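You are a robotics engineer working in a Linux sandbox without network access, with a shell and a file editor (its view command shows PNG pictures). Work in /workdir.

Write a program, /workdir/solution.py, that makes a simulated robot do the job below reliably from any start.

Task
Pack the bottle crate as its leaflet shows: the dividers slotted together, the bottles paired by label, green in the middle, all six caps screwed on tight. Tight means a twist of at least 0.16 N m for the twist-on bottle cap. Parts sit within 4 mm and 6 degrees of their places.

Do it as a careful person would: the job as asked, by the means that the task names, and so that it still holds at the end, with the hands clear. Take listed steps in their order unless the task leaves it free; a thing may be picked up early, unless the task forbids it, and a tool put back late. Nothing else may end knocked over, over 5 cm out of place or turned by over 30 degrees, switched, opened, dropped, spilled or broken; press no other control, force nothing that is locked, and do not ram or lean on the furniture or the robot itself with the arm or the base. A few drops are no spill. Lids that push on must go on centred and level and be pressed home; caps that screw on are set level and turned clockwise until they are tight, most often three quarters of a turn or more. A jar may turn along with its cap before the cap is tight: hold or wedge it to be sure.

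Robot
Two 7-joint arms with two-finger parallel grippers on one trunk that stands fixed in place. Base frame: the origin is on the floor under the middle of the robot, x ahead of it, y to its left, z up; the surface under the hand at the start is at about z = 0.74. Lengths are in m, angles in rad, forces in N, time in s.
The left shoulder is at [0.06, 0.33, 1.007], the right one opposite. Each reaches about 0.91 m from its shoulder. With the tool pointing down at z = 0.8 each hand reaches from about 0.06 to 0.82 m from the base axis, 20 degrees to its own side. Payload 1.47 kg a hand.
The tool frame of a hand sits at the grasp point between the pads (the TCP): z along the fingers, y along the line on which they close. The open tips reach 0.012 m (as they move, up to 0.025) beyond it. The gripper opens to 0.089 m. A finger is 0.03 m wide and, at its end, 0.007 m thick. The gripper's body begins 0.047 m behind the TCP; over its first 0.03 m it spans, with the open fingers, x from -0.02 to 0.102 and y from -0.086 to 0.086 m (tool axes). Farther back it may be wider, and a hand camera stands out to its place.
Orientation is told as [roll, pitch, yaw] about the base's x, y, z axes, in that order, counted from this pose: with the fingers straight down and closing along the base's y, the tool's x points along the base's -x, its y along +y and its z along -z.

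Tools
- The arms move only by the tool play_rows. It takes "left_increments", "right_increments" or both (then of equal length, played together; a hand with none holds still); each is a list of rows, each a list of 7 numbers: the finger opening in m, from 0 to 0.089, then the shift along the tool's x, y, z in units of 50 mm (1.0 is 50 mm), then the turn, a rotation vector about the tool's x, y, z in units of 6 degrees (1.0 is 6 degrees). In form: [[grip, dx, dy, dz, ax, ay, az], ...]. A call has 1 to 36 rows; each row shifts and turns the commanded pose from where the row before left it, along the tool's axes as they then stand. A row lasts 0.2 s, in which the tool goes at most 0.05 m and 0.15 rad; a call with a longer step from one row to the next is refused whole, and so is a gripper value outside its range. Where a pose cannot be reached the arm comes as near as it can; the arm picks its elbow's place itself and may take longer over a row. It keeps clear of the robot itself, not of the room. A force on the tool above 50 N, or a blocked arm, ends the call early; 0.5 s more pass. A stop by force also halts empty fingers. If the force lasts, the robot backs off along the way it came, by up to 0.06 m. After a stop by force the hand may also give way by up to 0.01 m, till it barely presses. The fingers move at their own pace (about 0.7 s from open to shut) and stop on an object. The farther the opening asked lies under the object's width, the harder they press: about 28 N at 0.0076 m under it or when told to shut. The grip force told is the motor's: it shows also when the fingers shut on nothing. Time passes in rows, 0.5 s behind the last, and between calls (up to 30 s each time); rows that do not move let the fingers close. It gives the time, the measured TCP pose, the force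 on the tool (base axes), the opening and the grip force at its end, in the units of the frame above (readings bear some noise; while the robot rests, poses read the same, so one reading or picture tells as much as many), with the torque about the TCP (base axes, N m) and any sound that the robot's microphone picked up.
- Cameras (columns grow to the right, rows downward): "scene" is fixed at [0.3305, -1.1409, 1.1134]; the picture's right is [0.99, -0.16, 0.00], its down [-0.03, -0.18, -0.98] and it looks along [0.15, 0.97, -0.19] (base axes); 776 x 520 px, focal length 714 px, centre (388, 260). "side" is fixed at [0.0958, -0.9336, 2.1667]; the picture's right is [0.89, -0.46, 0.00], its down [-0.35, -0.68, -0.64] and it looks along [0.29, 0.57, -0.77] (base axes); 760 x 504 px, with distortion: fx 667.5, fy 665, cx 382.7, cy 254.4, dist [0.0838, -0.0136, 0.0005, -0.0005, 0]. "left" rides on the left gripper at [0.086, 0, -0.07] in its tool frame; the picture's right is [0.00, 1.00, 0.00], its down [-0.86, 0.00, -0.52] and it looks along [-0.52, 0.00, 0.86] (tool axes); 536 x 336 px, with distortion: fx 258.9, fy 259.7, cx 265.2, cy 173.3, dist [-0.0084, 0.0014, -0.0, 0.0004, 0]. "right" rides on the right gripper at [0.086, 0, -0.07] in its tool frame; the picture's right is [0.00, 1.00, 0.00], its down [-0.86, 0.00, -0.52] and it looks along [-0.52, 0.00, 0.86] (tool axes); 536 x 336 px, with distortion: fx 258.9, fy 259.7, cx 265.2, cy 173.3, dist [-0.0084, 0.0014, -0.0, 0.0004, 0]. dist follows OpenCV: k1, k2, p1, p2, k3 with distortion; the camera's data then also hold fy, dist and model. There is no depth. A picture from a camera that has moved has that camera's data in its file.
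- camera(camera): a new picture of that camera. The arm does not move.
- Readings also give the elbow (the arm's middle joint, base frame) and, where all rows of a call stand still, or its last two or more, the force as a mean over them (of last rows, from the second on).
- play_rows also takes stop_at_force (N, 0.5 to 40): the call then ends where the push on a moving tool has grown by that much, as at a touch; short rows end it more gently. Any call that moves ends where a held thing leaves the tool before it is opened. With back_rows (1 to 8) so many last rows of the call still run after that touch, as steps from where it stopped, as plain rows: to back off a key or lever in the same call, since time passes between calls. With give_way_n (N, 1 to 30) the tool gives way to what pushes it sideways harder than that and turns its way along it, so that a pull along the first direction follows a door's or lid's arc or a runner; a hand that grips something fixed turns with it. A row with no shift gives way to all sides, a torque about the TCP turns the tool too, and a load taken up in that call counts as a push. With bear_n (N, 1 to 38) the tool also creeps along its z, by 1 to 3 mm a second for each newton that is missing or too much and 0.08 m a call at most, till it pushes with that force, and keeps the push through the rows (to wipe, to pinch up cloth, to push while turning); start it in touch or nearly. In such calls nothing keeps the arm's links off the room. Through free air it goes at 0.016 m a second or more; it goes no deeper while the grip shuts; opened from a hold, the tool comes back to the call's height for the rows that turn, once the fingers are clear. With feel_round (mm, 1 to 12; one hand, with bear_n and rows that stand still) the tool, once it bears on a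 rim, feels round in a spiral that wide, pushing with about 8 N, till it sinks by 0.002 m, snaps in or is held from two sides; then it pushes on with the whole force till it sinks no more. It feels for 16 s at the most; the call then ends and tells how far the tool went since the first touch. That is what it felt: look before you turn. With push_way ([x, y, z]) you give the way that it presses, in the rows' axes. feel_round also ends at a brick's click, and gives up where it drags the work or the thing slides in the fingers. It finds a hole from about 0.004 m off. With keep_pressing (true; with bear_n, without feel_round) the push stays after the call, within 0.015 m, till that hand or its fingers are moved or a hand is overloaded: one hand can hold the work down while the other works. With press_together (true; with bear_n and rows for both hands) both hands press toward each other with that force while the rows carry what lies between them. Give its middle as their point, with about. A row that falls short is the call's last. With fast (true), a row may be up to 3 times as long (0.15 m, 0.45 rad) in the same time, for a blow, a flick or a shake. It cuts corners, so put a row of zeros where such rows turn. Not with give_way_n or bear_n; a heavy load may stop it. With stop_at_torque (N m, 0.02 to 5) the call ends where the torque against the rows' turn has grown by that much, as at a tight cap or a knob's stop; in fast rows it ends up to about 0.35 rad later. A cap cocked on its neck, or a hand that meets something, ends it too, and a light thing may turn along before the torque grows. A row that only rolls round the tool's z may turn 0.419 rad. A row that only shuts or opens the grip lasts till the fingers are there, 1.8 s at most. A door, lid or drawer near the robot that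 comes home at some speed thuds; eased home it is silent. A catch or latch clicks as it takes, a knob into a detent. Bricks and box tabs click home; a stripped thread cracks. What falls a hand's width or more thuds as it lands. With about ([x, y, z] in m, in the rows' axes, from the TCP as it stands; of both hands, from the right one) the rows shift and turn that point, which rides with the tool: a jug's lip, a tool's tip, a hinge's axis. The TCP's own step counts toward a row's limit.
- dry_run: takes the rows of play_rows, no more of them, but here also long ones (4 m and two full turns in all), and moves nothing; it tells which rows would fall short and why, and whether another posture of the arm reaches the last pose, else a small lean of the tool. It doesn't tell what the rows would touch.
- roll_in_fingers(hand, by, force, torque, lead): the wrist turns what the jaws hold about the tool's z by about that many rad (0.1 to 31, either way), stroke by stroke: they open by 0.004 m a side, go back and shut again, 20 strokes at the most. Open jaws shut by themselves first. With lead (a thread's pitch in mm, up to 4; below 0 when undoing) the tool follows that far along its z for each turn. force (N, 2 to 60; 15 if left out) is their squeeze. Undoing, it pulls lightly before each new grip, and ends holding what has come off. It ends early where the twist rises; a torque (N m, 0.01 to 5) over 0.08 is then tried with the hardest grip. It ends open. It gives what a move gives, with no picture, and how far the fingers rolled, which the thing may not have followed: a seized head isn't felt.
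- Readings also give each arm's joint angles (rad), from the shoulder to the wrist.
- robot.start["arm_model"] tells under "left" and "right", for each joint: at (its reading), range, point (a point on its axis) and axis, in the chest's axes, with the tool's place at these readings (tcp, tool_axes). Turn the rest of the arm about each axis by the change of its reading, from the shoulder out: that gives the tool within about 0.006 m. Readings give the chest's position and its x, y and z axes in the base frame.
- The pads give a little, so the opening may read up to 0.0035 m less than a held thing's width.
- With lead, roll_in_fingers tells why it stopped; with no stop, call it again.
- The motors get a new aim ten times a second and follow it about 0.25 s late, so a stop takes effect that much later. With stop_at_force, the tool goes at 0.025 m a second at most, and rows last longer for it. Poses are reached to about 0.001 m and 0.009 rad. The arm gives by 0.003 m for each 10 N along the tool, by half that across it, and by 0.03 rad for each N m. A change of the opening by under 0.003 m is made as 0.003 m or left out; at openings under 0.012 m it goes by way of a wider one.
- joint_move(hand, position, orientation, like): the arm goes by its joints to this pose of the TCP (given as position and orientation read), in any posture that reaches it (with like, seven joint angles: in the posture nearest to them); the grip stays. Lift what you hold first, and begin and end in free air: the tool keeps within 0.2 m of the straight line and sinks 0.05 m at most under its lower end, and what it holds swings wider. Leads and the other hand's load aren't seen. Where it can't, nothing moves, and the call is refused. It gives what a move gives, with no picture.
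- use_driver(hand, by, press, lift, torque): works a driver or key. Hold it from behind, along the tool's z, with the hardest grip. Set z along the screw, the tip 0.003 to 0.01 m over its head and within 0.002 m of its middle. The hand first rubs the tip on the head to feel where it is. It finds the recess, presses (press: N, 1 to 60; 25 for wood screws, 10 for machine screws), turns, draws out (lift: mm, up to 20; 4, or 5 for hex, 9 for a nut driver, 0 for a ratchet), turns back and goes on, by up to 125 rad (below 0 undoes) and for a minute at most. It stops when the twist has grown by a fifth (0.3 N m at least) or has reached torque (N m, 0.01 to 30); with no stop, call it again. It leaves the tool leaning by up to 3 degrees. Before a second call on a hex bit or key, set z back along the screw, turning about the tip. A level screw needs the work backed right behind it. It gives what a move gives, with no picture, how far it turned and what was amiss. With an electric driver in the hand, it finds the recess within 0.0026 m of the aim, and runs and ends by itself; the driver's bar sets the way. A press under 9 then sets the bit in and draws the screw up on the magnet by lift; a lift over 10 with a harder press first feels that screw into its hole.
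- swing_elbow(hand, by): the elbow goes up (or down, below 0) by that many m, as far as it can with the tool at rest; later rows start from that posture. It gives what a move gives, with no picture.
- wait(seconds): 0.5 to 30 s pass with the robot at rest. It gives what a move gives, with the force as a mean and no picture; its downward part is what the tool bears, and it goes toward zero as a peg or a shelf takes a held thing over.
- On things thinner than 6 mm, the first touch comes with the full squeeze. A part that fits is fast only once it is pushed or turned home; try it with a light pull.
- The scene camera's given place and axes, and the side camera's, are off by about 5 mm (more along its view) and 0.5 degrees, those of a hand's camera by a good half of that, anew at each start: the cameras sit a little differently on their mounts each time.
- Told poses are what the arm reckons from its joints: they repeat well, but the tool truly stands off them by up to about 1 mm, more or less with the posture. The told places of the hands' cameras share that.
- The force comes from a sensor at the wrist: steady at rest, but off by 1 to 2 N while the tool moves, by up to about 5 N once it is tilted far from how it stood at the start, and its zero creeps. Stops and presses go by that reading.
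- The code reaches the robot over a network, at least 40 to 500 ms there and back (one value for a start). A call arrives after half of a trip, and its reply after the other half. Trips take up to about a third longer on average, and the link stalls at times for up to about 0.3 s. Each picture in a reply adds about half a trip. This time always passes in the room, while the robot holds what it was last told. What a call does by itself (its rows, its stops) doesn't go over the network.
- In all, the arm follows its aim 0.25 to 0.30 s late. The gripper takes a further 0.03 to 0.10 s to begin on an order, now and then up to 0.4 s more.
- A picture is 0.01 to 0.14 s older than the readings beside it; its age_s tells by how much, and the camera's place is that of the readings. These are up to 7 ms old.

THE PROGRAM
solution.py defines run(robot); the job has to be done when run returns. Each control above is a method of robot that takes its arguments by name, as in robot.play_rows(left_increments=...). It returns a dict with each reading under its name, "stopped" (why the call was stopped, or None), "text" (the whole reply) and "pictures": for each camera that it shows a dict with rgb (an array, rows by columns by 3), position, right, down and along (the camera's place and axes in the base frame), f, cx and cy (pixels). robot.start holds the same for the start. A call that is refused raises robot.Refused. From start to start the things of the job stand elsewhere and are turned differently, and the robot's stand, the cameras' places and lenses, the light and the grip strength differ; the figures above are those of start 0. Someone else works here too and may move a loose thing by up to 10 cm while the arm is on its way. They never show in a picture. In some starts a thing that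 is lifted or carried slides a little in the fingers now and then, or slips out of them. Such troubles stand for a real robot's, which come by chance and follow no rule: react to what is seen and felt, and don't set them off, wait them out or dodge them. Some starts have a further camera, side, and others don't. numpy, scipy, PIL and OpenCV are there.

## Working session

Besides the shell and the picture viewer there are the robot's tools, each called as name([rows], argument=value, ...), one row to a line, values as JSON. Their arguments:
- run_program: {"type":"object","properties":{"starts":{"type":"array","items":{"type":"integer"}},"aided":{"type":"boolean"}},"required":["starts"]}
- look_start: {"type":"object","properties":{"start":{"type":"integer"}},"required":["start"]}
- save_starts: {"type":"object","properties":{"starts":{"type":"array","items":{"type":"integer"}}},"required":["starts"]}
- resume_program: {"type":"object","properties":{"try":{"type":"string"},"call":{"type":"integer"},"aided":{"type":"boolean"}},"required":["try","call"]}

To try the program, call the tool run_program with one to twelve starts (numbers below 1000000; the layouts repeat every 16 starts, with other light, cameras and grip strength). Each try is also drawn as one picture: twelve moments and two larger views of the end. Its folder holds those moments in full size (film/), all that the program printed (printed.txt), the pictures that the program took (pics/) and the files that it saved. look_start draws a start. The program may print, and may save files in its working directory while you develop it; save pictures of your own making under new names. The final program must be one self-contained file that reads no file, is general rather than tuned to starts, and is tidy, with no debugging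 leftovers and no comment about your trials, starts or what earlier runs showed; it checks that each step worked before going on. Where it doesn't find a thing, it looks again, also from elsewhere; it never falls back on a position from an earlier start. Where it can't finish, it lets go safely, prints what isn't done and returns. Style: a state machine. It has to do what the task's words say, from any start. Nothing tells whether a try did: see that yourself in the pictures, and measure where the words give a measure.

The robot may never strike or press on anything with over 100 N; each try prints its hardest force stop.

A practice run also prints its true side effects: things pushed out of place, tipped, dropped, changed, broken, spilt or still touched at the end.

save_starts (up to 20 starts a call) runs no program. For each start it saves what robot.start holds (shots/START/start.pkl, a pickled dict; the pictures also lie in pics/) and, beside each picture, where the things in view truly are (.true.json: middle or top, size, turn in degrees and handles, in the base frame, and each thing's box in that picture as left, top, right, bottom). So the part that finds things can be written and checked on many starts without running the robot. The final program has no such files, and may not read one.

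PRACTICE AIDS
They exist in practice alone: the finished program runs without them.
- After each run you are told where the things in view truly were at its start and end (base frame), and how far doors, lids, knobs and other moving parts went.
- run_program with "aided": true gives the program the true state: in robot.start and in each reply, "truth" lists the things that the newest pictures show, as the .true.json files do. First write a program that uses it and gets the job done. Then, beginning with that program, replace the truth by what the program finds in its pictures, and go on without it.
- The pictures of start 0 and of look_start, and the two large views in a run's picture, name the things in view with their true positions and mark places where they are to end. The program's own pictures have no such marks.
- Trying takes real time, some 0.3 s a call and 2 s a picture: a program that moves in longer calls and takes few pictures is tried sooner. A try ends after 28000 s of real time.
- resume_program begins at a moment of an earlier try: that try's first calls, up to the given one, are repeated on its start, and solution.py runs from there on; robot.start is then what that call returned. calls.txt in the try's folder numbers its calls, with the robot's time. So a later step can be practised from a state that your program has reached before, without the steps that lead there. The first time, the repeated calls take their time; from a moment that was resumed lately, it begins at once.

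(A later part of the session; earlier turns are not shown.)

```bash
cd /workdir && sed -n 420,740p p_job.py
```

```text
        still_has(arm, "crate")
        arm.move(*(grip(place, height) for place in path), grip(goal, 0.03), step=0.02)
        still_has(arm, "crate")
        arm.move(grip(goal, -0.002), step=0.005, touch=6)
        world.crate = goal
        let_go(arm, "crate")
        self.see_crate(self.look_down(arm, goal, TRAVEL_Z))
        if self.crate_spare(world.crate) < 0:
            raise Trouble("the crate has not come to a workable place")
        return State.DECIDE

    # -------------------------------------------------------------- dividers

    def divider_grip(self, place, hold):
        arm, others = self.right, [thing.solid() for thing in self.world.loose]
        return max((grip_pose(place, FLOOR, yaw, hold) for yaw in arm.yaws(place, place[2], np.pi)),
                   key=lambda pose: arm.rate(pose, 0.03, others))

    def grip_racked(self, slot, hold):
        arm, pose = self.right, self.divider_grip(self.world.slot(slot), hold)
        arm.opening = 0.028
        arm.travel(raised(pose, 0.06))
        reach_down(arm, pose)
        grasp(arm, RACK_SLOTS[slot])

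    def draw_rack_near(self, distance):
        """Slide the rack toward the right shoulder by its nearest divider."""
        world, arm = self.world, self.right
        before, way = world.rack, heading(world.rack[2])
        way *= -np.sign(way @ heading(arm.bearing(world.rack)))
        self.grip_racked(min(world.racked, key=lambda s: dist(world.slot(s), arm.shoulder)), DIVIDER_HOLDS["long divider"])
        start = arm.pose.copy()
        arm.move(arm.at(start[:2] + distance * way), step=0.004, touch=12)
        world.rack = before + [*(arm.pose - start)[:2], 0]
        let_go(arm, "long divider")
        self.see_rack(self.look_down(arm, world.rack, TRAVEL_Z))
        if dist(before, world.rack) < 0.002:
            raise Trouble("the rack does not come within reach")

    def take_divider(self):
        world, arm = self.world, self.use(self.right)
        slot = world.racked[0]
        hold = DIVIDER_HOLDS[RACK_SLOTS[slot]]
        self.see_rack(self.look_down(arm, world.rack, TRAVEL_Z))
        while (spare := arm.spare(raised(self.divider_grip(world.slot(slot), hold), 0.035))) < 0:
            self.draw_rack_near(0.006 - spare)
        self.grip_racked(slot, hold)
        world.racked.remove(slot)
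        lift(arm, RACK_SLOTS[slot], hold)
        arm.move(raised(arm.pose, 0.018), step=0.009)
        return State.FIT_DIVIDER

    def stand_divider(self, place, see):
        """Lower the carried divider into the grooves at place(), and let go once it stands on their floor."""
        arm = self.right
        for nudge in NUDGES:
            self.see_hold(arm)
            self.home_in(arm, lambda: backed(raised(self.divider_grip(place(), arm.hold), 0.16), -0.035), see)
            pose = self.divider_grip(place(), arm.hold)
            pose[:2] = placed([*pose[:2], pose[3]], 0.0015 * nudge)
            if arm.spare(raised(pose, 0.035)) < 0:
                raise Trouble("the divider's grooves are out of reach")
            arm.move(raised(pose, 0.16))
            arm.settle(raised(pose, 0.078))
            touched = arm.move(raised(pose, -0.005), step=0.005, touch=7)
            still_has(arm, arm.load)
            if touched and arm.pose[2] < pose[2] + 0.008:
                let_go(arm, arm.load)
                return
            arm.move(raised(pose, 0.08), step=0.01)
        raise Trouble("the divider does not go into its grooves")

    def divider_seated(self):
        """Press on the next seat with shut fingers: is a divider's top edge there, at its proper height?"""
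        arm, world = self.use(self.right), self.world
        pose = self.divider_grip(world.seat(world.fitted), (0.028 if world.fitted else 0, DIVIDER_H + 0.025, 0))
        arm.opening = 0.002
        (arm.move if dist(arm.pose, pose) < 0.01 else arm.travel)(raised(pose, 0.02))
        arm.jaws(0.002)
        touched = arm.move(raised(pose, -0.006), step=0.004, touch=5)
        seated = touched and abs(arm.reading("position")[2] - pose[2]) < 0.003
        arm.move(raised(pose, 0.03))
        return seated

    def fit_divider(self):
        world = self.world
        self.stand_divider(lambda: world.seat(world.fitted), self.see_crate)
        if not self.divider_seated():
            raise Trouble("the divider is not felt in its grooves")
        world.fitted += 1
        return State.DECIDE

    # -------------------------------------------------------------- bottles

    def take_bottle(self):
        world = self.world
        cell = world.next_cell()
        bottle = min((t for t in world.loose if t.kind == LABELS[cell[0]]), key=lambda t: dist(t.xy, self.left.shoulder))
        self.take(self.left, bottle, (world.middle(cell), FLOOR))
        return State.PLACE_BOTTLE

    def place_bottle(self):
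        world, arm = self.world, self.left
        cell = world.next_cell()

        def grip():
            pose = best_grip(arm, arm.load, world.middle(cell), FLOOR, arm.hold, world.solids())
            if pose is None:
                raise Trouble(f"the left hand cannot get at cell {cell}")
            return pose

        for nudge in NUDGES:
            self.home_in(arm, lambda: raised(grip(), 0.165), self.see_crate)
            still_has(arm, arm.load)
            pose = grip_pose(placed([*world.middle(cell), arm.pose[3]], 0.003 * nudge), FLOOR, arm.pose[3], arm.hold)
            arm.settle(raised(pose, 0.16))
            arm.move(raised(pose, 0.1), step=0.015)
            if arm.move(raised(pose, -0.005), step=0.005, touch=6) and arm.pose[2] < pose[2] + 0.025:
                break
            arm.move(raised(pose, 0.1), step=0.015)
            self.see_hold(arm)
        else:
            raise Trouble("the bottle does not go into its cell")
        let_go(arm, arm.load)
        arm.opening = OPEN
        arm.move(raised(pose, 0.1))
        fit_top([self.eyes.view(arm)], world, cell, Stage.BOTTLE).require(0.38, f"bottle in cell {cell}")
        world.stage[cell] = Stage.BOTTLE
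        return State.DECIDE

    # -------------------------------------------------------------- caps

    def take_cap(self):
        world, arm = self.world, self.right
        caps = sorted((t for t in world.loose if t.kind == "cap"), key=lambda t: dist(t.xy, world.crate))
        for cap in caps:
            if best_grip(arm, "cap", cap.xy, TABLE, CAP_HOLDS[0], world.solids(but=cap)) is not None:
                self.take(arm, cap)
                return State.START_CAP
        self.shift(caps[-1])
        return State.DECIDE

    def turn_cap_over(self):
        """Pass the cap to the other hand, which takes it from the opposite side with crossed fingers."""
        giver = self.carrier()
        taker = self.other(giver)

        def facing(arm):
            return backed([0.52, 0.12 * giver.side, 1.02, np.pi / 2 * arm.side, np.pi / 2], CAP_HOLDS[0][1] - CAP_H / 2)

        giver.face_inward()
        taker.face_inward()
        taker.opening = 0.056
        taker.settle(facing(taker))
        taker.roll(np.pi / 2, 0.3)
        giver.settle(backed(facing(giver), 0.03))
        if giver.move(facing(giver), step=0.005, touch=6):
            raise Trouble("the cap met the other hand's fingers")
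        grasp(taker, "cap")
        giver.load, taker.load, taker.hold = None, "cap", CAP_HOLDS[0]
        giver.jaws(0.056)
        draw_back(giver)
        still_has(taker, "cap")
        return State.START_CAP

    def start_cap(self):
        """Set the cap level on a neck, run it down its thread and try it with a light pull."""
        world, arm = self.world, self.use(self.carrier())
        cell = world.next_cell()
        yaw = arm.yaw_range(world.middle(cell))[1] - 0.3
        for nudge in NUDGES:
            arm.travel([*world.middle(cell), 0.995, yaw, 0])
            still_has(arm, "cap")
            view = self.eyes.view(arm)
            held = fit_hold(view, arm.frame(), "cap", CAP_HOLDS[0])
            if held.support > 0.5 and np.any(np.abs(held.values - CAP_HOLDS[0]) > (0.003, 0.006, 0.1)):
                arm.hold = held.values
                raise Trouble("the cap has slid in the fingers")
            if upturned(view, held.values):
                return State.TURN_CAP_OVER
            mouth = placed([*self.see_top([view], cell), yaw], 0.002 * nudge)
            pose = grip_pose(mouth, CAP_BASE, yaw, CAP_HOLDS[0])
            arm.settle(raised(pose, 0.024))
            unloaded = arm.feel("ft_force")
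            if arm.move(raised(pose, -0.006), step=0.003, touch=4) and arm.pose[2] < pose[2] + 0.009:
                arm.roll(4.2, 0.3, bear_n=5, stop_at_torque=0.25)
                seated = arm.pose.copy()
                arm.move(raised(seated, 0.006), step=0.003)
                if unloaded - arm.feel("ft_force") > BOTTLE_WEIGHT / 2:
                    break
            arm.move(raised(arm.pose, 0.03), step=0.01)
        else:
            return State.TURN_CAP_OVER
        arm.move(seated, step=0.003)
        let_go(arm, "cap")
        world.stage[cell] = Stage.CAPPED
        return State.DECIDE

    def tighten_cap(self):
        """One hand holds a bottle by its shoulder from the side, the other turns its cap from above."""
        world = self.world
        cell = max(world.cells(Stage.CAPPED), key=lambda c: c[1])
        holder, turner = self.arms[::cell[1]]
        if turner.sideways() or turner.strained():
            turner.park()
        if not holder.sideways() or holder.strained():
            holder.face_inward()
        outward = world.crate[2] + cell[1] * np.pi / 2
        away = outward + turner.side * 2 * np.pi
        last, first = np.clip([away - 0.65, away + 0.65], *turner.yaw_range(world.middle(cell)))
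        turner.opening = OPEN
        turner.travel([*world.middle(cell), 0.995, first, 0])
        top = self.see_top([self.eyes.view(turner)], cell)

        def beside(distance, height=0.0):
            return grip_pose(top, FLOOR + height, outward, (distance, NECK_H - 0.0015, np.pi / 2))

        holder.opening = 0.054
        holder.move(beside(0.11, max(holder.pose[2] - beside(0)[2], 0)), beside(0.11))
        holder.settle(beside(0.065))
        if holder.move(beside(0.014), step=0.005, touch=10):
            raise Trouble("the holding fingers met something")
        grasp(holder, "shoulder")
        grip = grip_pose(self.see_top([self.eyes.view(turner)], cell), CAP_BASE + 0.0015, first, CAP_HOLDS[0])
        turner.opening = 0.052
        reach_down(turner, grip)
        for _ in range(10):
            grasp(turner, "cap")
            if self.stroke(turner, first - last) >= TIGHT_TWIST:
                break
            turner.jaws(0.052)
            turner.adopt()
            turner.move(grip)
        else:
            raise Trouble("the cap does not get tight")
        world.stage[cell] = Stage.TIGHT
        let_go(turner, "cap")
        holder.jaws(0.054)
        draw_back(holder)
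        return State.DECIDE

    @staticmethod
    def stroke(arm, angle):
        """Turn the gripped cap until it resists, then creep on; return the twist measured at rest."""
        slack = arm.feel("torque")
        arm.roll(angle - 0.2, 0.05, stop_at_torque=TIGHT_TWIST + 0.06)
        for _ in range(5):
            arm.roll(0.04, 0.02)
            twist = arm.feel("torque") - slack
            if twist >= TIGHT_TWIST:
                break
        return twist

    # -------------------------------------------------------------- ending

    def centre(self, cell, top):
        """Lift a capped bottle a little and stand it in the middle of its cell."""
        world, arm = self.world, self.right
        grip = grip_pose(top, CAP_BASE, arm.yaws(top, world.crate[2] + np.pi / 4, np.pi / 2)[0], CAP_HOLDS[0])
        arm.opening = 0.052
        arm.travel(raised(grip, 0.04))
        reach_down(arm, grip)
        grasp(arm, "cap")
        arm.move(raised(grip, 0.006), step=0.004)
        arm.settle(arm.at(world.middle(cell)))
        arm.move(arm.at(z=grip[2] - 0.002), step=0.003, touch=5)
        let_go(arm, "cap")

    def inspect(self):
        """Measure each capped bottle against its cell, and put right those that are off."""
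        world, arm = self.world, self.right
        arm.park()
        for limit in (0.0022, 0.003, 0.003, 0.003):
            views = [self.look_down(self.use(arm), placed(world.crate, [0.07 * end, 0]), 1.0, 0.5 * end) for end in (-1, 1)]
            self.see_crate(*views)
            tops = {cell: self.see_top(views, cell) for cell in CELLS}
            astray = [cell for cell in CELLS if dist(tops[cell], world.middle(cell)) > limit]
            if not astray:
                return State.DONE
            for cell in astray:
                self.centre(cell, tops[cell])
        raise Trouble("a bottle does not stay in the middle of its cell")

    def clear_hands(self):
        """Let go of all that is not being carried, and take both hands up and away."""
        for arm in sorted(self.arms, key=lambda a: a.pose[4]):
            if arm.load and not has(arm, arm.load):
                arm.load = None
            if has(arm, "crate"):
                arm.move(arm.at(z=CRATE_GRIP_Z - 0.002), step=0.005, touch=6)
            if arm.opening == 0 and not arm.load:
                arm.jaws(min(arm.reading("grip_width") + 0.012, OPEN))
            if arm.sideways():
                draw_back(arm)
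            arm.park()

    def recover(self):
        world = self.world
        self.clear_hands()
        if len(world.racked) + world.fitted + (self.right.load in DIVIDERS) < len(SEATS):
            world.fitted += self.divider_seated()
            world.racked = list(RACK_SLOTS)[world.fitted:]
        return State.SURVEY

    def finish(self, done):
        for step in (self.clear_hands, self.put_down, self.clear_hands):
            try:
                step()
            except (Trouble, self.robot.Refused) as trouble:
                print(f"While clearing the hands: {trouble}")
        if done:
            print("The crate is packed and all six caps are tight.")
            return
        stages = self.world.stage.values()
        print(f"Not done: {len(SEATS) - self.world.fitted} dividers to fit, "
              f"{sum(s < Stage.BOTTLE for s in stages)} bottles to place, "
              f"{sum(s < Stage.TIGHT for s in stages)} caps to screw tight, and the last check.")


def run(robot):
    Job(robot).run()
```

```bash
cd /workdir && cat p_vision.py; cat p_dev.py; cat build.sh mkprep.py lg.sh
```

```text
# ------------------------------------------------------------------ pictures

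# Middle hue, half width of the hue (degrees) and least saturation.
COLOURS = {"wood": (27, 11, 0.27), "gold": (47, 10, 0.42), "red": (2, 14, 0.35),
           "green": (135, 35, 0.28), "blue": (222, 22, 0.36), "vivid": (0, 200, 0.27)}


class View:
    """A picture of a hand camera, balanced on its greys."""

    def __init__(self, picture, frame, opening, mount, load):
        self.picture, self.frame, self.load = picture, frame, load
        rgb = cv2.GaussianBlur(np.asarray(picture["rgb"], np.float32), (0, 0), 0.9)
        some = rgb[::4, ::4].reshape(-1, 3)
        greys = some[(some.max(1) > 30) & (some.max(1) < 235) & (some.min(1) > 0.75 * some.max(1))]
        cast = np.median(greys / greys.mean(1, keepdims=True), 0) if len(greys) > 100 else 1
        self.rgb = rgb / cast * np.float32(110 / max(rgb.mean(), 1))
        self.masks = {}
        self.remount(mount)
        self.blind = np.zeros(rgb.shape[:2], np.float32)
        fingers = [side * finger for finger in finger_parts(opening) for side in ([1, 1, 1], [1, -1, 1])]
        self.blind = self.cover([finger @ frame[1].T + frame[0] for finger in fingers])

    def remount(self, mount):
        """Apply a correction of the camera's place and turn, given in the tool's axes."""
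        picture, tool = self.picture, self.frame[1]
        self.place = picture["position"] + tool @ mount[:3]
        self.axes = Rotation.from_rotvec(tool @ mount[3:]).as_matrix() @ np.transpose(
            [picture["right"], picture["down"], picture["along"]])

    def project(self, points):
        picture = self.picture
        seen_from = (points - self.place) @ self.axes
        x, y = np.moveaxis(np.clip(seen_from[..., :2] / np.maximum(seen_from[..., 2:], 0.01), -3, 3), -1, 0)
        k1, k2, p1, p2 = picture["dist"][:4] if picture.get("dist") is not None else (0, 0, 0, 0)
        r2 = np.minimum(x * x + y * y, 2)
        gain = 1 + k1 * r2 + k2 * r2 ** 2
        x, y = x * gain + 2 * p1 * x * y + p2 * (r2 + 2 * x * x), y * gain + 2 * p2 * x * y + p1 * (r2 + 2 * y * y)
        return np.stack([x * picture["f"] + picture["cx"], y * picture.get("fy", picture["f"]) + picture["cy"]], -1)

    def mask(self, colour):
        """From 0 to 1, how well each pixel has the colour."""
        if colour not in self.masks:
            hue, saturation, value = cv2.split(cv2.cvtColor(self.rgb, cv2.COLOR_RGB2HSV))
            middle, half, least = COLOURS[colour]
            self.masks[colour] = (np.clip((half - np.abs(wrap(hue - middle, 360))) / 6 + 0.5, 0, 1)
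                                  * np.clip((saturation * value / (value + 5) - least) / 0.16 + 0.5, 0, 1))
        return self.masks[colour]

    def cover(self, parts):
        """1 on and around the fingers and these convex parts, else 0."""
        image = self.blind.copy()
        for part in parts:
            hull = cv2.convexHull(np.int32(np.round(self.project(part))))
            cv2.fillConvexPoly(image, hull, 1)
            cv2.polylines(image, [hull], True, 1, 5)
        return image


def sample(image, pixels, outside=0.0):
    return cv2.remap(image, np.float32(pixels), None, cv2.INTER_LINEAR, borderValue=outside)


class Eyes:
    def __init__(self, robot):
        self.robot = robot
        self.mounts = {}

    def view(self, arm):
        picture = self.robot.camera(camera=arm.name)["pictures"][arm.name]
        load = [in_hand(arm.frame())(arm.hold, part) for part in parts_of(arm.load)] if arm.load else []
        return View(picture, arm.frame(), float(arm.reading("grip_width")), self.mounts.get(arm.name, np.zeros(6)), load)


# ------------------------------------------------------------------ shapes and their outlines

@dataclass
class Shape:
    """Convex parts of one colour, in a frame at the middle of the thing's base."""
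    parts: list
    colour: str
    mouth: bool = False
    label: bool = False


def box(half, low, high, x=0.0):
    return lattice([x - half[0], x + half[0]], [-half[1], half[1]], [low, high])


def circle(radius, height, count=40):
    return np.c_[radius * heading(np.arange(count) * 2 * np.pi / count).T, np.full(count, height)]


CRATE = Shape([box(CRATE_HALF, 0, RIM - TABLE)], "wood")
CRATE_FLOOR = lattice(np.linspace(-1, 1, 11), np.linspace(-1, 1, 9), [0]) * [*CRATE_HALF, 0]
CAP = Shape([np.vstack([circle(CAP_R, 0), circle(CAP_R, CAP_H - 0.0012), circle(CAP_R - 0.0012, CAP_H)])], "gold")
MOUTH = Shape([], "vivid", mouth=True)
BOTTLE_PARTS = [np.vstack([circle(BOTTLE_R, 0), circle(BOTTLE_R, BODY_H), circle(NECK_R, NECK_H)]),
                np.vstack([circle(NECK_R, NECK_H), circle(NECK_R, BOTTLE_H)])]


def shape_of(kind):
    if kind == "cap":
        return CAP
    if kind in DIVIDERS:
        return Shape([box((DIVIDERS[kind] / 2, DIVIDER_T / 2), 0, DIVIDER_H)], "wood")
    return Shape([np.vstack([circle(BOTTLE_R, h) for h in LABEL_H])], kind, mouth=True, label=True)


def parts_of(kind):
    return BOTTLE_PARTS if kind in LABELS.values() else shape_of(kind).parts


def rack_shape(racked):
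    dividers = [box((DIVIDER_T / 2, DIVIDERS[RACK_SLOTS[slot]] / 2), WALL, WALL + DIVIDER_H, slot * RACK_PITCH)
                for slot in racked]
    return Shape([box(RACK_HALF, 0, WALL), *dividers], "wood")


def standing(base):
    """Maps a shape's points to the base frame, for a place (x, y) or (x, y, yaw) at this height."""
    return lambda place, points: placed(np.append(place, 0), points) + [0, 0, base]


def in_hand(frame):
    """Maps a shape's points to the base frame, for a hold."""
    return lambda hold, points: (points - [hold[0], 0, hold[1]]) @ tool_axes(0, hold[2]) @ frame[1].T + frame[0]


def scenery(world, but=None):
    """The convex parts of all that is known to stand about, except "crate", "rack" or a loose thing."""
    things = [(t.xy, TABLE, parts_of(t.kind)) for t in world.loose if t is not but]
    if but != "rack" and world.rack is not None:
        things.append((world.rack, TABLE, rack_shape(world.racked).parts))
    if but != "crate" and world.crate is not None:
        things.append((world.crate, TABLE, CRATE.parts))
    things += [(world.middle(cell), FLOOR, BOTTLE_PARTS) for cell in CELLS if world.stage[cell] >= Stage.BOTTLE]
    things += [(world.middle(cell), CAP_BASE, CAP.parts) for cell in CELLS if world.stage[cell] >= Stage.CAPPED]
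    return [standing(base)(place, part) for place, base, parts in things for part in parts]


def across(tangents):
    normals = tangents[:, ::-1] * [1, -1]
    return normals / np.maximum(np.linalg.norm(normals, axis=1, keepdims=True), 1e-9)


def outline(view, shape, put):
    """Points on the lines that a shape shows, their outward normals in the picture, and which are on a mouth."""
    groups = []
    pixels = [np.float32(view.project(put(part))) for part in shape.parts]
    corners = [cv2.convexHull(p, returnPoints=False)[:, 0] for p in pixels]
    for index, (part, p, first) in enumerate(zip(shape.parts, pixels, corners)):
        second = np.roll(first, -1)
        ends = np.r_[0, np.cumsum(np.linalg.norm(p[second] - p[first], axis=1))]
        along = np.interp(np.arange(1, ends[-1] - 1e-3, 3), ends, np.arange(len(ends)))
        side, share = along.astype(int), (along % 1)[:, None]
        points = part[first[side]] * (1 - share) + part[second[side]] * share
        normals = across(p[second[side]] - p[first[side]]) * np.sign(cv2.contourArea(p[first], True))
        beyond = view.project(put(points)) + 3 * normals
        free = np.ones(len(points), bool)
        for other in set(range(len(pixels))) - {index}:
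            hull = pixels[other][corners[other]]
            free &= np.array([cv2.pointPolygonTest(hull, tuple(b), False) < 0 for b in beyond], bool)
        if shape.label:
            eye = view.place - put(np.zeros(3))
            free &= points[:, 2] < LABEL_H[1] - 0.001
            free &= dist(eye, (0, 0)) > 0.045
        groups.append((points[free], normals[free], False))
    for wanted, radius, height, is_mouth in ((shape.label, BOTTLE_R, LABEL_H[1], False), (shape.mouth, MOUTH_R, BOTTLE_H, True)):
        if wanted:
            points = circle(radius, height, 72)
            there = put(points)
            p = view.project(there)
            normals = across(np.roll(p, -1, 0) - np.roll(p, 1, 0))
            facing = np.sum((there - there.mean(0)) * (view.place - there), 1) / radius
            shown = is_mouth | (facing > 0.08 * np.linalg.norm(view.place - there, axis=1))
            groups.append((points[shown], normals[shown], is_mouth))
    return (np.vstack([g[0] for g in groups]), np.vstack([g[1] for g in groups]),
            np.concatenate([np.full(len(g[0]), g[2]) for g in groups]))


def evidence(view, shape, put, hidden, reach):
    """For the visible points of an outline: how much each half pixel along the normal looks like that line."""
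    points, normals, on_mouth = outline(view, shape, put)
    pixels = view.project(put(points))
    if len(points):
        shown = sample(hidden, pixels[:, None] + [[-4], [4]] * normals[:, None], 1.0).max(1) < 0.5
        points, normals, on_mouth, pixels = points[shown], normals[shown], on_mouth[shown], pixels[shown]
    if not len(points):
        return points, normals, np.zeros((0, 4 * reach + 1))
    line = pixels[:, None] + np.arange(-2 * reach - 11, 2 * reach + 12)[:, None] / 2 * normals[:, None]
    rgb, inside = sample(view.rgb, line), sample(view.mask(shape.colour), line)
    known = sample(hidden, line, 1.0) < 0.5

    def shifted(values, by):
        return values[:, 11 + by:values.shape[1] - 11 + by]

    step = np.linalg.norm(shifted(rgb, 1) - shifted(rgb, -1), axis=2)
    step *= np.clip(2 * (np.maximum(shifted(inside, -4), shifted(inside, -7)) - shifted(inside, 7)), 0, 1)
    pale = rgb[..., 2] + 0.5 * (rgb[..., 1] - rgb[..., 0])
    lip = min(LIP * view.picture["f"] / np.linalg.norm(put(points[-1]) - view.place), 7)
    pale = cv2.blur(pale, (int(lip / 2) * 2 + 1, 1))
    rises = [shifted(pale, 0) - shifted(pale, side * int(lip + 3.5)) for side in (-1, 1)]
    ridge = np.maximum(sum(rises) / 2, 0) * np.clip(np.minimum(*rises) / 4 + 0.5, 0, 1)
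    return points, normals, np.where(on_mouth[:, None], ridge, step) * (shifted(known, 4) & shifted(known, -4))


def slopes(function, values):
    """The derivatives of an array-valued function by each of its arguments, along a new last axis."""
    base = function(values)
    return np.stack([(function(values + 1e-5 * unit) - base) / 1e-5 for unit in np.eye(len(values))], -1)


def measure(views, shape, put, values, hidden, reach):
    """The evidence of all views, and how many pixels each point moves along its normal with each value."""
    strengths, moves = [], []
    for view, covered in zip(views, hidden):
        points, normals, strength = evidence(view, shape, lambda p: put(values, p), covered, reach)
        strengths.append(strength)
        moves.append(slopes(lambda v: np.sum(view.project(put(v, points)) * normals, 1), values))
    return np.vstack(strengths), np.vstack(moves)


def peaks(strength):
    """Offset in pixels, and weight, of the best line near the middle of each profile."""
    offsets = (np.arange(strength.shape[1]) - strength.shape[1] // 2) / 2
    left, middle, right = strength[:, :-2], strength[:, 1:-1], strength[:, 2:]
    merit = middle * (middle >= left) * (middle > right) / (1 + (offsets[1:-1] / 2) ** 2)
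    pick = np.arange(len(strength)), merit.argmax(1)
    bend = np.maximum(2 * middle[pick] - left[pick] - right[pick], 1e-6)
    fine = np.clip((right[pick] - left[pick]) / bend / 4, -0.25, 0.25)
    return offsets[1:-1][pick[1]] + fine, (merit[pick] > 0) * middle[pick] ** 2 / (middle[pick] ** 2 + 9)


def solve(moves, offsets, weights, lag, spread, tolerance):
    """One robust least-squares step, drawn back toward the first guess (lag away, known to spread)."""
    prior, change = np.diag(1 / np.square(spread)), np.zeros(len(lag))
    for _ in range(4):
        kept = weights / (1 + ((offsets - moves @ change) / tolerance) ** 2) ** 2
        normal = moves.T @ (kept[:, None] * moves) + prior
        change = np.linalg.solve(normal, moves.T @ (kept * offsets) - prior @ lag)
    return change, np.sqrt(np.diag(np.linalg.inv(normal)))


@dataclass
class Fit:
    """The values found, the share of the outline that the pictures bear out, and each value's uncertainty."""
    values: np.ndarray
    support: float
    doubt: np.ndarray

    def require(self, support, what):
        if self.support < support or self.doubt[:2].max() > 0.002:
            raise Trouble(f"the {what} is not seen")
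        return self.values


def fit(views, shape, put, guess, spread, others=(), held=False):
    """Find the values near the guess for which the shape's outline lies on the lines in the views."""
    hidden = [view.blind if held else view.cover([*others, *view.load]) for view in views]
    values, spread = np.array(guess, float), np.array(spread)
    moves = measure(views, shape, put, values, hidden, 1)[1]
    if len(moves) < 15:
        return Fit(values, 0.0, spread)
    widths = np.percentile(np.abs(moves), 90, axis=0) * spread
    reach = int(min(np.linalg.norm(widths), 60)) + 2
    strength, moves = measure(views, shape, put, values, hidden, reach)
    crests = (strength >= cv2.dilate(strength, np.ones((1, 5)))) * strength / (strength + 5)
    votes = cv2.GaussianBlur(np.pad(crests, ((0, 0), (8, 8))), (15, 1), 2.2)
    tries = lattice(*(np.linspace(-s, s, 2 * int(min(w / 1.5, 14)) + 3) for s, w in zip(spread, widths)))
    rows = np.arange(0, len(moves), 1 + len(moves) // 300)
    columns = np.clip(np.float32(2 * tries) @ np.float32(moves[rows].T) + 2 * reach + 8.5, 0, votes.shape[1] - 1)
    score = votes[rows, columns.astype(np.int32)].sum(1)
    values += tries[np.argmax(score * (1 - 0.03 * np.sum((tries / spread) ** 2, 1)))]
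    for tolerance in (3, 2, 1.5, 1.5):
        strength, moves = measure(views, shape, put, values, hidden, 3)
        offsets, weights = peaks(strength)
        change, doubt = solve(moves, offsets, weights, values - guess, spread / 2, tolerance)
        values += change
    return Fit(values, np.sum((weights > 0.5) & (np.abs(offsets - moves @ change) < 1.2)) / (len(moves) + 5), doubt)


# ------------------------------------------------------------------ finding things

def candidates(views, colour, solids, heights, yaws, count, others=()):
    """Rough places of a thing: its cross-sections are matched against maps of its colour at their heights."""
    step = 0.004
    axes = np.arange(0.16, 1.12, step), np.arange(-0.64, 0.76, step)
    ground = lattice(*axes).reshape(len(axes[0]), len(axes[1]), 2)
    total, watchers = np.zeros((2, len(heights), *ground.shape[:2]), np.float32)
    for view in views:
        shown = 1 - view.cover([*others, *view.load])
        for layer, z in enumerate(heights):
            pixels = view.project(np.dstack([ground, np.full(ground.shape[:2], z)]))
            total[layer] += sample(view.mask(colour) * shown, pixels)
            watchers[layer] += sample(shown, pixels)
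    maps = total / (watchers + 0.3)
    half = int((max(np.hypot(s[0], s[1]) + np.hypot(s[3], s[4]) + s[5] for s in solids) + 0.024) / step)
    patch = lattice(*[np.arange(-half, half + 1) * step] * 2, [0]).reshape(2 * half + 1, -1, 3)
    scores = np.zeros((len(yaws), *ground.shape[:2]))
    for score, yaw in zip(scores, yaws):
        for plan, z in zip(maps, heights):
            gap = gaps(within((0, 0, yaw), patch), [solid for solid in solids if solid[-1] > z])
            inner, outer = gap <= 0, (gap > 0.008) & (gap < 0.024)
            score += cv2.filter2D(plan, -1, np.float32(inner / inner.sum() - outer / outer.sum()))
    best, found = scores.max(0), []
    for _ in range(count):
        at = np.unravel_index(best.argmax(), best.shape)
        if best[at] < 0.04 * len(heights):
            break
        found.append(np.array([*ground[at], yaws[scores[:, at[0], at[1]].argmax()]]))
        best[np.linalg.norm(ground - ground[at], axis=2) < 0.03] = 0
    return found


def fit_crate(views, world, spread=(0.014, 0.014, 0.08)):
    return fit(views, CRATE, standing(TABLE), world.crate, spread, scenery(world, "crate"))


def fit_rack(views, world):
    return fit(views, rack_shape(world.racked), standing(TABLE), world.rack, (0.015, 0.015, 0.12), scenery(world, "rack"))


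def fit_thing(views, world, thing, spread):
    others = scenery(world, thing) if thing.kind == "cap" else ()
    return fit(views, shape_of(thing.kind), standing(TABLE), thing.xy, (spread, spread), others)


def fit_top(views, world, cell, stage):
    """The mouth, or the cap, of the bottle in a cell."""
    shape, base = (CAP, CAP_BASE) if stage >= Stage.CAPPED else (MOUTH, FLOOR)
    return fit(views, shape, standing(base), world.middle(cell), (0.008, 0.008))


def fit_hold(view, frame, kind, hold):
    return fit([view], shape_of(kind), in_hand(frame), hold, (0.008, 0.008, 0.12), held=True)


def upturned(view, hold):
    """Whether a held cap shows its open side: a bright rim above a shaded inner wall."""
    inner, rim = (in_hand(view.frame)(hold, circle(radius, CAP_H)[14:27]) for radius in (0.016, 0.018))
    brightness = np.log(sample(view.rgb, view.project(np.stack([inner, rim])))[..., :2].mean(2) + 3)
    return np.median(brightness[1] - brightness[0]) > 0.26


def best_of(fits, support, count=1):
    """The places of the best supported fits that lie apart."""
    places = []
    for one in sorted(fits, key=lambda f: -f.support):
        if one.support > support and all(dist(one.values, place) > 0.035 for place in places):
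            places.append(one.values)
    return places[:count]


def find_crate(views, world, support):
    yaws = np.radians(np.arange(-90, 90, 6))
    colour = "wood" if max(world.stage.values()) == Stage.EMPTY else "vivid"
    guesses = candidates(views, colour, [block((0, 0, 0), CRATE_HALF, RIM)], [TABLE, RIM - 0.001], yaws, 6)
    fits = [fit_crate(views, replace(world, crate=guess)) for guess in guesses]
    return next(iter(best_of(fits, support)), None)


def find_rack(views, world):
    guesses = candidates(views, "wood", [block((0, 0, 0), RACK_HALF, RIM)], [FLOOR], np.radians(np.arange(-45, 45, 6)),
                         3, scenery(world))
    fits = [fit_rack(views, replace(world, rack=guess + [0, 0, quarter * np.pi / 2]))
            for guess in guesses for quarter in range(4)]
    return next(iter(best_of(fits, 0.6)), None)


def find_loose(views, world, kind, count):
    """Up to count caps, or bottles of one colour, that stand on the table clear of all that is known."""
    if kind == "cap":
        guesses = candidates(views, "gold", [post((0, 0), CAP_R, RIM)], [TABLE + CAP_H / 2], [0], count + 3, scenery(world))
    else:
        guesses = candidates(views, kind, [post((0, 0), BOTTLE_R, RIM)], TABLE + np.array([0.03, 0.05, 0.07]), [0], 10)
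    fits = [fit_thing(views, world, Thing(kind, guess[:2]), 0.008 if kind == "cap" else 0.024) for guess in guesses]
    fits = [one for one in fits if gaps(np.append(one.values, 0), world.solids()) > 0.012]
    return [Thing(kind, xy) for xy in best_of(fits, 0.48 if kind == "cap" else 0.35, count)]


def fit_mount(views, crate):
    """The correction of a camera's mount that makes its views of the crate agree.  They are left corrected."""
    put, matches = standing(TABLE), []

    def floating(values, points):
        return standing(TABLE + values[3])(values[:3], points)

    for view in views:
        own = fit([view], CRATE, floating, [*crate, 0], (0.018, 0.018, 0.05, 0.006))
        if own.support > 0.55:
            points, normals, strength = evidence(view, CRATE, lambda p: floating(own.values, p), view.blind, 3)
            offsets, weights = peaks(strength)
            lines = np.sum(view.project(floating(own.values, points)) * normals, 1) + offsets
            matches.append((view, points, normals, lines, weights))
    if len(matches) < 5:
        raise Trouble("the crate is not seen from all round")

    def misses(values):
        """Values: the crate's place, the mount, and by how many pixels outlines look too large."""
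        for view in views:
            view.remount(values[3:9])
        return np.concatenate([np.sum(view.project(put(values[:3], points)) * normals, 1) + values[9] - lines
                               for view, points, normals, lines, _ in matches])

    guess = np.r_[crate, np.zeros(7)]
    spread = np.r_[0.01, 0.01, 0.1, [0.003] * 3, [0.005] * 3, 0.5]
    values, weights = guess.copy(), np.concatenate([match[-1] for match in matches])
    for tolerance in (30, 3, 1.5, 1):
        values += solve(slopes(misses, values), -misses(values), weights, values - guess, spread, tolerance)[0]
    if np.average(np.abs(misses(values)) < 1.2, weights=weights) < 0.8:
        raise Trouble("the pictures of the crate do not agree")
    return values[3:9]


# ---- development logging
import pickle, inspect, copy, time
class Spy:
    def __init__(s,robot):
        s.r=robot; s.start=robot.start; s.Refused=robot.Refused; s.n=0; s.last=robot.start; s.job=None; s.log=[]; s.t0=time.time()
    def chain(s): return [f.function for f in inspect.stack(0)[2:] if f.function not in('run','_run_module_as_main','_run_code','<module>','<lambda>','<listcomp>','play','view','main','call')][:5][::-1]
    def camera(s,camera):
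        r=s.r.camera(camera=camera); s.n+=1; j=s.job; w=j.world
        p=dict(r['pictures'][camera]); p.pop('rgb')
        s.log.append(dict(n=s.n,cam=camera,chain=s.chain(),pic=p,truth=r.get('truth'),read={k:v for k,v in s.last.items() if k not in('pictures','text','truth','arm_model')},
            world=dict(crate=w.crate,rack=w.rack,racked=list(w.racked),fitted=w.fitted,loose=[(t.kind,t.xy) for t in w.loose],stage={k:int(v) for k,v in w.stage.items()}),
            carried=j.left.load or j.right.load,loads={a.name:(a.load,a.hold) for a in j.arms},mounts=dict(j.eyes.mounts)))
        pickle.dump(s.log,open('views.pkl','wb'))
        extra=''
        if r.get('truth') and s.last[camera+'_grasp_force']>5:
            P,R=getattr(j,camera).frame()
            t=min(r['truth'],key=lambda t:np.linalg.norm(t['centre']-P)); extra=f"held? {t['name']} {np.round((t['centre']-P)@R*1000,1)} tilt {t['tilt']}"
        print(s.n,'PIC',camera,'/'.join(s.chain()),extra)
        return r
    def __getattr__(s,name):
        def call(**k):
            s.n+=1; r=getattr(s.r,name)(**k); s.last=r
            h=k.get('hand') or ('left' if 'left_increments' in k else 'right')
            txt=' | '.join(l for l in r['text'].split('\n') if not l.startswith(('left_','right_','chest','clock')) and 'joints allow' not in l)
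            txt=txt.replace("the force on the tool changed by as much as was asked; the commanded pose now lies on the row's line, as far along as the tool got",'TOUCH')
            print(s.n,'%.0f'%r['clock'],'/'.join(s.chain()),h[0].upper(),r[h+'_position'],np.round(np.degrees(r[h+'_orientation'])).astype(int).tolist(),'F',r[h+'_ft_force'],'T',r[h+'_torque'],'w',r[h+'_grip_width'],r[h+'_grasp_force'],'q',np.round(r[h+'_joint angles'],1).tolist(),txt[:260])
            return r
        return call
def _truth_err(j,spy,values):
    T=spy.log[-1]['truth']
    if not T or values[0]<0.2: return ''
    t=min(T,key=lambda t:dist(t['centre'],values)); return f"{t['name']} err {np.round((values[:2]-t['centre'][:2])*1e3,1)}"
def run(robot):
    _req=Fit.require
    def req(s,support,what):
        print('   FIT',what,np.round(s.values,4),'sup %.2f doubt %.2f'%(s.support,s.doubt[:2].max()*1e3),_truth_err(spy.job,spy,s.values)); return _req(s,support,what)
    Fit.require=req
    spy=Spy(robot); spy.job=Job(spy)
    if 'PREP' in globals(): PREP(spy.job)
    spy.job.run()
    print(' '*3000+'troubles',dict(spy.job.troubles),'calls',spy.n,'pics',len(spy.log),'clock',spy.last['clock'],'real %.0f'%(time.time()-spy.t0))
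#!/bin/bash
# build.sh truth|dev|final
case $1 in
truth) cat p_core.py p_truth.py p_job.py p_dev.py $2 > solution.py;;
dev) cat p_core.py p_vision.py p_job.py p_dev.py $2 > solution.py;;
final) cat p_core.py p_vision.py p_job.py > solution.py;;
esac
python3 -c "import solution"
# mkprep.py run call : writes prep.py restoring the job's knowledge at that call
import sys,pickle,numpy as np
L=pickle.load(open(f'runs/{sys.argv[1]}/views.pkl','rb')); v=[v for v in L if v['n']<=int(sys.argv[2])][-1]; w=v['world']
w0=[x['world'] for x in L if x['world']['crate'] is not None][0]
pts=[list(map(float,p[:2])) for p in [w0['crate'],w0['rack']]+[xy for k,xy in w0['loose']]]
open('prep.py','w').write(f'''
def PREP(j):
    w=j.world; w.crate=np.array({w['crate'].tolist()}); w.rack=np.array({w['rack'].tolist()}); w.racked={w['racked']}; w.fitted={int(w['fitted'])}
    w.stage={{k:Stage(s) for k,s in {w['stage']}.items()}}; w.loose=[Thing(k,np.array(xy)) for k,xy in {[(k,xy.tolist()) for k,xy in w['loose']]}]
    w.extent=cv2.convexHull(np.float32({pts}))[:,0]
    j.eyes.mounts={{k:np.array(m) for k,m in { {k:m.tolist() for k,m in v['mounts'].items()} }.items()}}
    for a,(k,h) in zip(j.arms,{[(k,None if h is None else list(map(float,h))) for k,h in v['loads'].values()]}):
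        a.load,a.hold=k,(None if h is None else np.array(h)); a.pose[3]=a.bearing(a.pose)+a.side*np.pi; a.adopt(); a.opening=0 if k else float(a.reading("grip_width"))
    j.start=lambda: State.{sys.argv[3] if len(sys.argv)>3 else 'RECOVER'}
    {sys.argv[4] if len(sys.argv)>4 else ''}
''')
#!/bin/bash
# lg.sh run from to
awk -v a=$2 -v b=$3 '{if($1+0>0)n=$1+0} n>=a&&n<=b' runs/$1/printed.txt | sed -E 's/ q \[[^]]*\]//; s/; the commanded pose is now the measured one//; s/stopped in //; s/twist-on bottle //; s/, /,/g' | cut -c1-${4:-190}
```

```bash
cd /workdir && ls runs/015_start12 runs/015_start12/pics runs/015_start12/film; grep -n -E "^(4[1-9]|5[0-5]) " runs/015_start12/printed.txt | cut -c1-520
```

```text
runs/015_start12:
calls.txt
film
film.png
pics
printed.txt
solution.py
views.pkl

runs/015_start12/film:
00_0s.png
01_39s.png
02_66s.png
03_106s.png
04_132s.png
05_189s.png
06_237s.png
07_331s.png
08_410s.png
09_570s.png
10_670s.png
11_758s.png

runs/015_start12/pics:
422_right.json
422_right.png
428_right.json
428_right.png
434_right.json
434_right.png
442_right.json
442_right.png
449_right.json
449_right.png
455_right.json
455_right.png
47:41 696 turn_cap_over/face_inward/swing L [0.5201, 0.3302, 1.0504] [37, 90, 127] F [-0.5, 0.0, -0.2] T [-0.03, -0.01, 0.08] w 0.0887 0.0 q [-0.6, 0.4, 0.0, 1.9, 1.2, 2.0, -2.3] 
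48:42 701 turn_cap_over/settle/move L [0.5231, -0.1008, 1.0195] [-113, 90, -23] F [-0.2, 0.1, -0.3] T [-0.04, -0.01, 0.06] w 0.0557 0.0 q [0.0, 0.4, 0.4, 2.0, 1.8, 1.1, -2.4] 
49:43 702 turn_cap_over/settle/move L [0.52, -0.1018, 1.0193] [-20, 90, 70] F [-0.2, 0.1, -0.2] T [-0.01, 0.0, 0.04] w 0.0557 0.2 q [0.0, 0.4, 0.5, 2.0, 1.8, 1.1, -2.4] 
50:44 703 turn_cap_over/settle/move L [0.5193, -0.101, 1.0202] [-37, 90, 54] F [-0.5, 0.1, -0.1] T [0.0, 0.0, 0.08] w 0.0557 0.1 q [0.0, 0.4, 0.5, 2.0, 1.8, 1.1, -2.4] 
51:45 707 turn_cap_over/roll L [0.5193, -0.1011, 1.0207] [-90, 0, 0] F [-0.3, 0.0, 0.1] T [0.01, 0.0, 0.05] w 0.0557 0.1 q [-0.7, 1.7, 1.6, 2.1, -0.5, 0.2, -2.8] 
52:46 709 turn_cap_over/settle/move R [0.5205, -0.1687, 1.0197] [-103, 90, 167] F [1.7, 1.7, -0.4] T [0.06, -0.01, 0.25] w 0.0395 28.4 q [-0.4, 0.3, 0.2, 2.1, 1.4, 1.7, -2.4] 
53:47 711 turn_cap_over/move R [0.5198, -0.1384, 1.0196] [-114, 90, 156] F [1.7, 1.3, -0.4] T [0.05, -0.01, 0.25] w 0.0395 27.8 q [-0.3, 0.3, 0.2, 2.1, 1.4, 1.6, -2.4] 
54:48 714 turn_cap_over/grasp/jaws L [0.5198, -0.1005, 1.02] [-90, 0, 0] F [0.9, 1.4, -1.3] T [0.05, -0.02, 0.01] w 0.0395 27.4 q [-0.7, 1.7, 1.6, 2.1, -0.5, 0.2, -2.8] 
55:49 716 turn_cap_over/jaws R [0.5197, -0.1394, 1.0243] [159, 90, 70] F [1.6, 0.8, -0.3] T [0.05, -0.01, 0.24] w 0.0557 0.1 q [-0.3, 0.3, 0.2, 2.1, 1.4, 1.6, -2.4] 
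56:50 718 turn_cap_over/draw_back/move R [0.5203, -0.2392, 1.0196] [-86, 90, -176] F [2.0, 0.9, -0.9] T [0.11, -0.01, 0.3] w 0.0557 0.0 q [-0.5, 0.3, 0.1, 2.0, 1.3, 1.8, -2.4] 
57:51 722 start_cap/use/park/travel/move R [0.55, -0.42, 1.0804] [0, 0, -90] F [-0.8, 0.0, -0.3] T [0.0, -0.12, 0.0] w 0.0557 0.1 q [-0.3, 0.1, 0.1, 1.6, -0.0, 1.4, -1.8] 
58:52 723 start_cap/use/park/swing R [0.5501, -0.4202, 1.0802] [0, 0, -135] F [-0.5, -0.1, -0.2] T [0.02, -0.08, 0.0] w 0.0557 0.1 q [-0.2, 0.1, 0.1, 1.6, -0.0, 1.4, -1.0] 
59:53 731 start_cap/travel/move L [0.5469, -0.024, 1.006] [0, 39, -156] F [0.0, -1.0, 0.8] T [0.09, 0.07, 0.1] w 0.0395 27.6 q [0.7, 1.1, 0.9, 0.5, 1.6, -1.6, -1.7] left hand out of reach, approached as far as the arm can: row 31 (row 31: joint 6 at its end (1 is at the shoulder); short by 0.004 m and 0.122 rad)
60:54 732 start_cap/travel/move L [0.5468, -0.0236, 1.0057] [0, 39, -155] F [-0.1, -1.2, 0.8] T [0.1, 0.07, 0.11] w 0.0395 27.5 q [0.7, 1.1, 0.9, 0.5, 1.6, -1.7, -1.7] left hand out of reach, approached as far as the arm can: row 1 (row 1: joint 6 at its end (1 is at the shoulder); short by 0.005 m and 0.122 rad)
62:55 736 recover/clear_hands/park/travel/move L [0.5502, 0.3824, 1.0748] [0, 3, -155] F [0.0, 0.3, 0.2] T [-0.04, 0.01, 0.01] w 0.0395 28.2 q [-0.2, 0.7, 0.2, 0.7, 3.0, -1.7, -2.7] left hand out of reach, approached as far as the arm can: row 12 (row 12: joint 6 at its end (1 is at the shoulder); short by 0.037 m and 0.052 rad)
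```

```bash
cd /workdir && cat ev_up.py; cat data.py; cat rep.py
```

```text
from ev import *
def profile(view,put):
    R=np.arange(0.010,0.0201,0.0005); pts=np.stack([put(circle(r,CAP_H,72)) for r in R],1); c=put(np.array([0,0,CAP_H]))
    far=(pts[:,-1]-c)@(view.place-c); far=far<np.percentile(far,30)
    g=np.log(sample(view.rgb,view.project(pts[far]))[...,:2].mean(2)+3); return R,g
rows={}
for d in RUNS:
    for v in views(d):
        P=frame(v)[0]; C=[t for t in v['truth'] or [] if 'cap' in t['name']]
        if not C: continue
        t=min(C,key=lambda t:np.linalg.norm(t['centre']-P))
        if dist(t['centre'],P)>.01 or 10<t['tilt']<170: continue
        if v['tag'].endswith('take/home_in') or (v['tag'].endswith('/take') and P[2]>.79):
            x=mk(v); f=fit([x],CAP,standing(TABLE),t['centre'][:2],(.004,.004)); put=lambda p:standing(TABLE)(f.values,p); k='hover' if 'home' in v['tag'] else 'close'
        elif v['tag'] in('start_cap','start_cap/home_in') and v['read'][v['cam']+'_grasp_force']>5 and P[2]>.97:
            x=mk(v); f=fit_hold(x,frame(v),'cap',np.array([0,.027,0])); put=lambda p:in_hand(frame(v))(f.values,p); k='held'
        else: continue
        R,g=profile(x,put); rows.setdefault((k,t['tilt']>90),[]).append((np.median(g-g[:,:1],0),np.median(g[:,16:19].mean(1)-g[:,10:13].mean(1)),np.median(np.abs(g[:,16]-g[:,12])),d))
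for k in sorted(rows):
    r=rows[k]; print(k,len(r),np.mean([a[0] for a in r],0)[::2],'rise',np.percentile([a[1] for a in r],[0,5,50,95,100]),'abs',np.percentile([a[2] for a in r],[0,50,100]))
import pickle,glob,numpy as np,cv2
import functools
@functools.cache
def views(d):
    L=pickle.load(open(f'runs/{d}/views.pkl','rb')); F=sorted(f for f in glob.glob(f'runs/{d}/pics/*.png') if '/000_' not in f)
    F.sort(key=lambda f:int(f.split('/')[-1].split('_')[0]))
    assert len(F)==len(L),(len(F),len(L))
    for v,f in zip(L,F): v['file']=f; v['tag']='/'.join(c for c in v['chain'] if not c.startswith('_run')); v['run']=d
    return L
def rgb(v): return cv2.imread(v['file'])[...,::-1].copy()
import sys,re,numpy as np
from collections import defaultdict,Counter
F=defaultdict(list)
for d in sys.argv[1:]:
    L=open(d+'/printed.txt').read().split('\n'); tag=''; n=0; out=[]
    for l in L:
        m=re.match(r'(\d+) ',l)
        if m: n=int(m[1])
        if ' PIC ' in l: tag=l.split()[3].split('/'); tag='/'.join(tag[-2:])
        m=re.match(r'\s+FIT (.*?) \[.*sup (\S+) doubt (\S+)(.*err \[(.*)\])?',l)
        if m: F[tag+' '+re.sub(r' in cell.*|red |green |blue ','',m[1])].append([float(m[2]),float(m[3]),np.hypot(*map(float,m[5].split())) if m[5] else np.nan])
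        if re.match(r'[A-Z_]+:|While|Not done|Traceback',l) or 'leant' in l or 'thud' in l: out.append(f'{n} '+l.strip()[-90:])
    print(d[5:],'|',' | '.join(out[:9]),'| see_hold',sum('PIC' in l and 'see_hold' in l for l in L),'place',sum('PIC' in l and 'place_bottle/home' in l for l in L),'start_cap',sum('PIC' in l and 'start_cap' in l for l in L),'centre',sum('centre/grasp' in l for l in L))
import os
if not os.environ.get('Q'):
  for k in sorted(F):
    a=np.array(F[k]); print(k.ljust(48),len(a),'sup',np.percentile(a[:,0],[0,10,50]).round(2),'doubt',a[:,1].max(),'err',np.nanpercentile(a[:,2],[50,90,100]).round(1) if np.isfinite(a[:,2]).any() else '')
```

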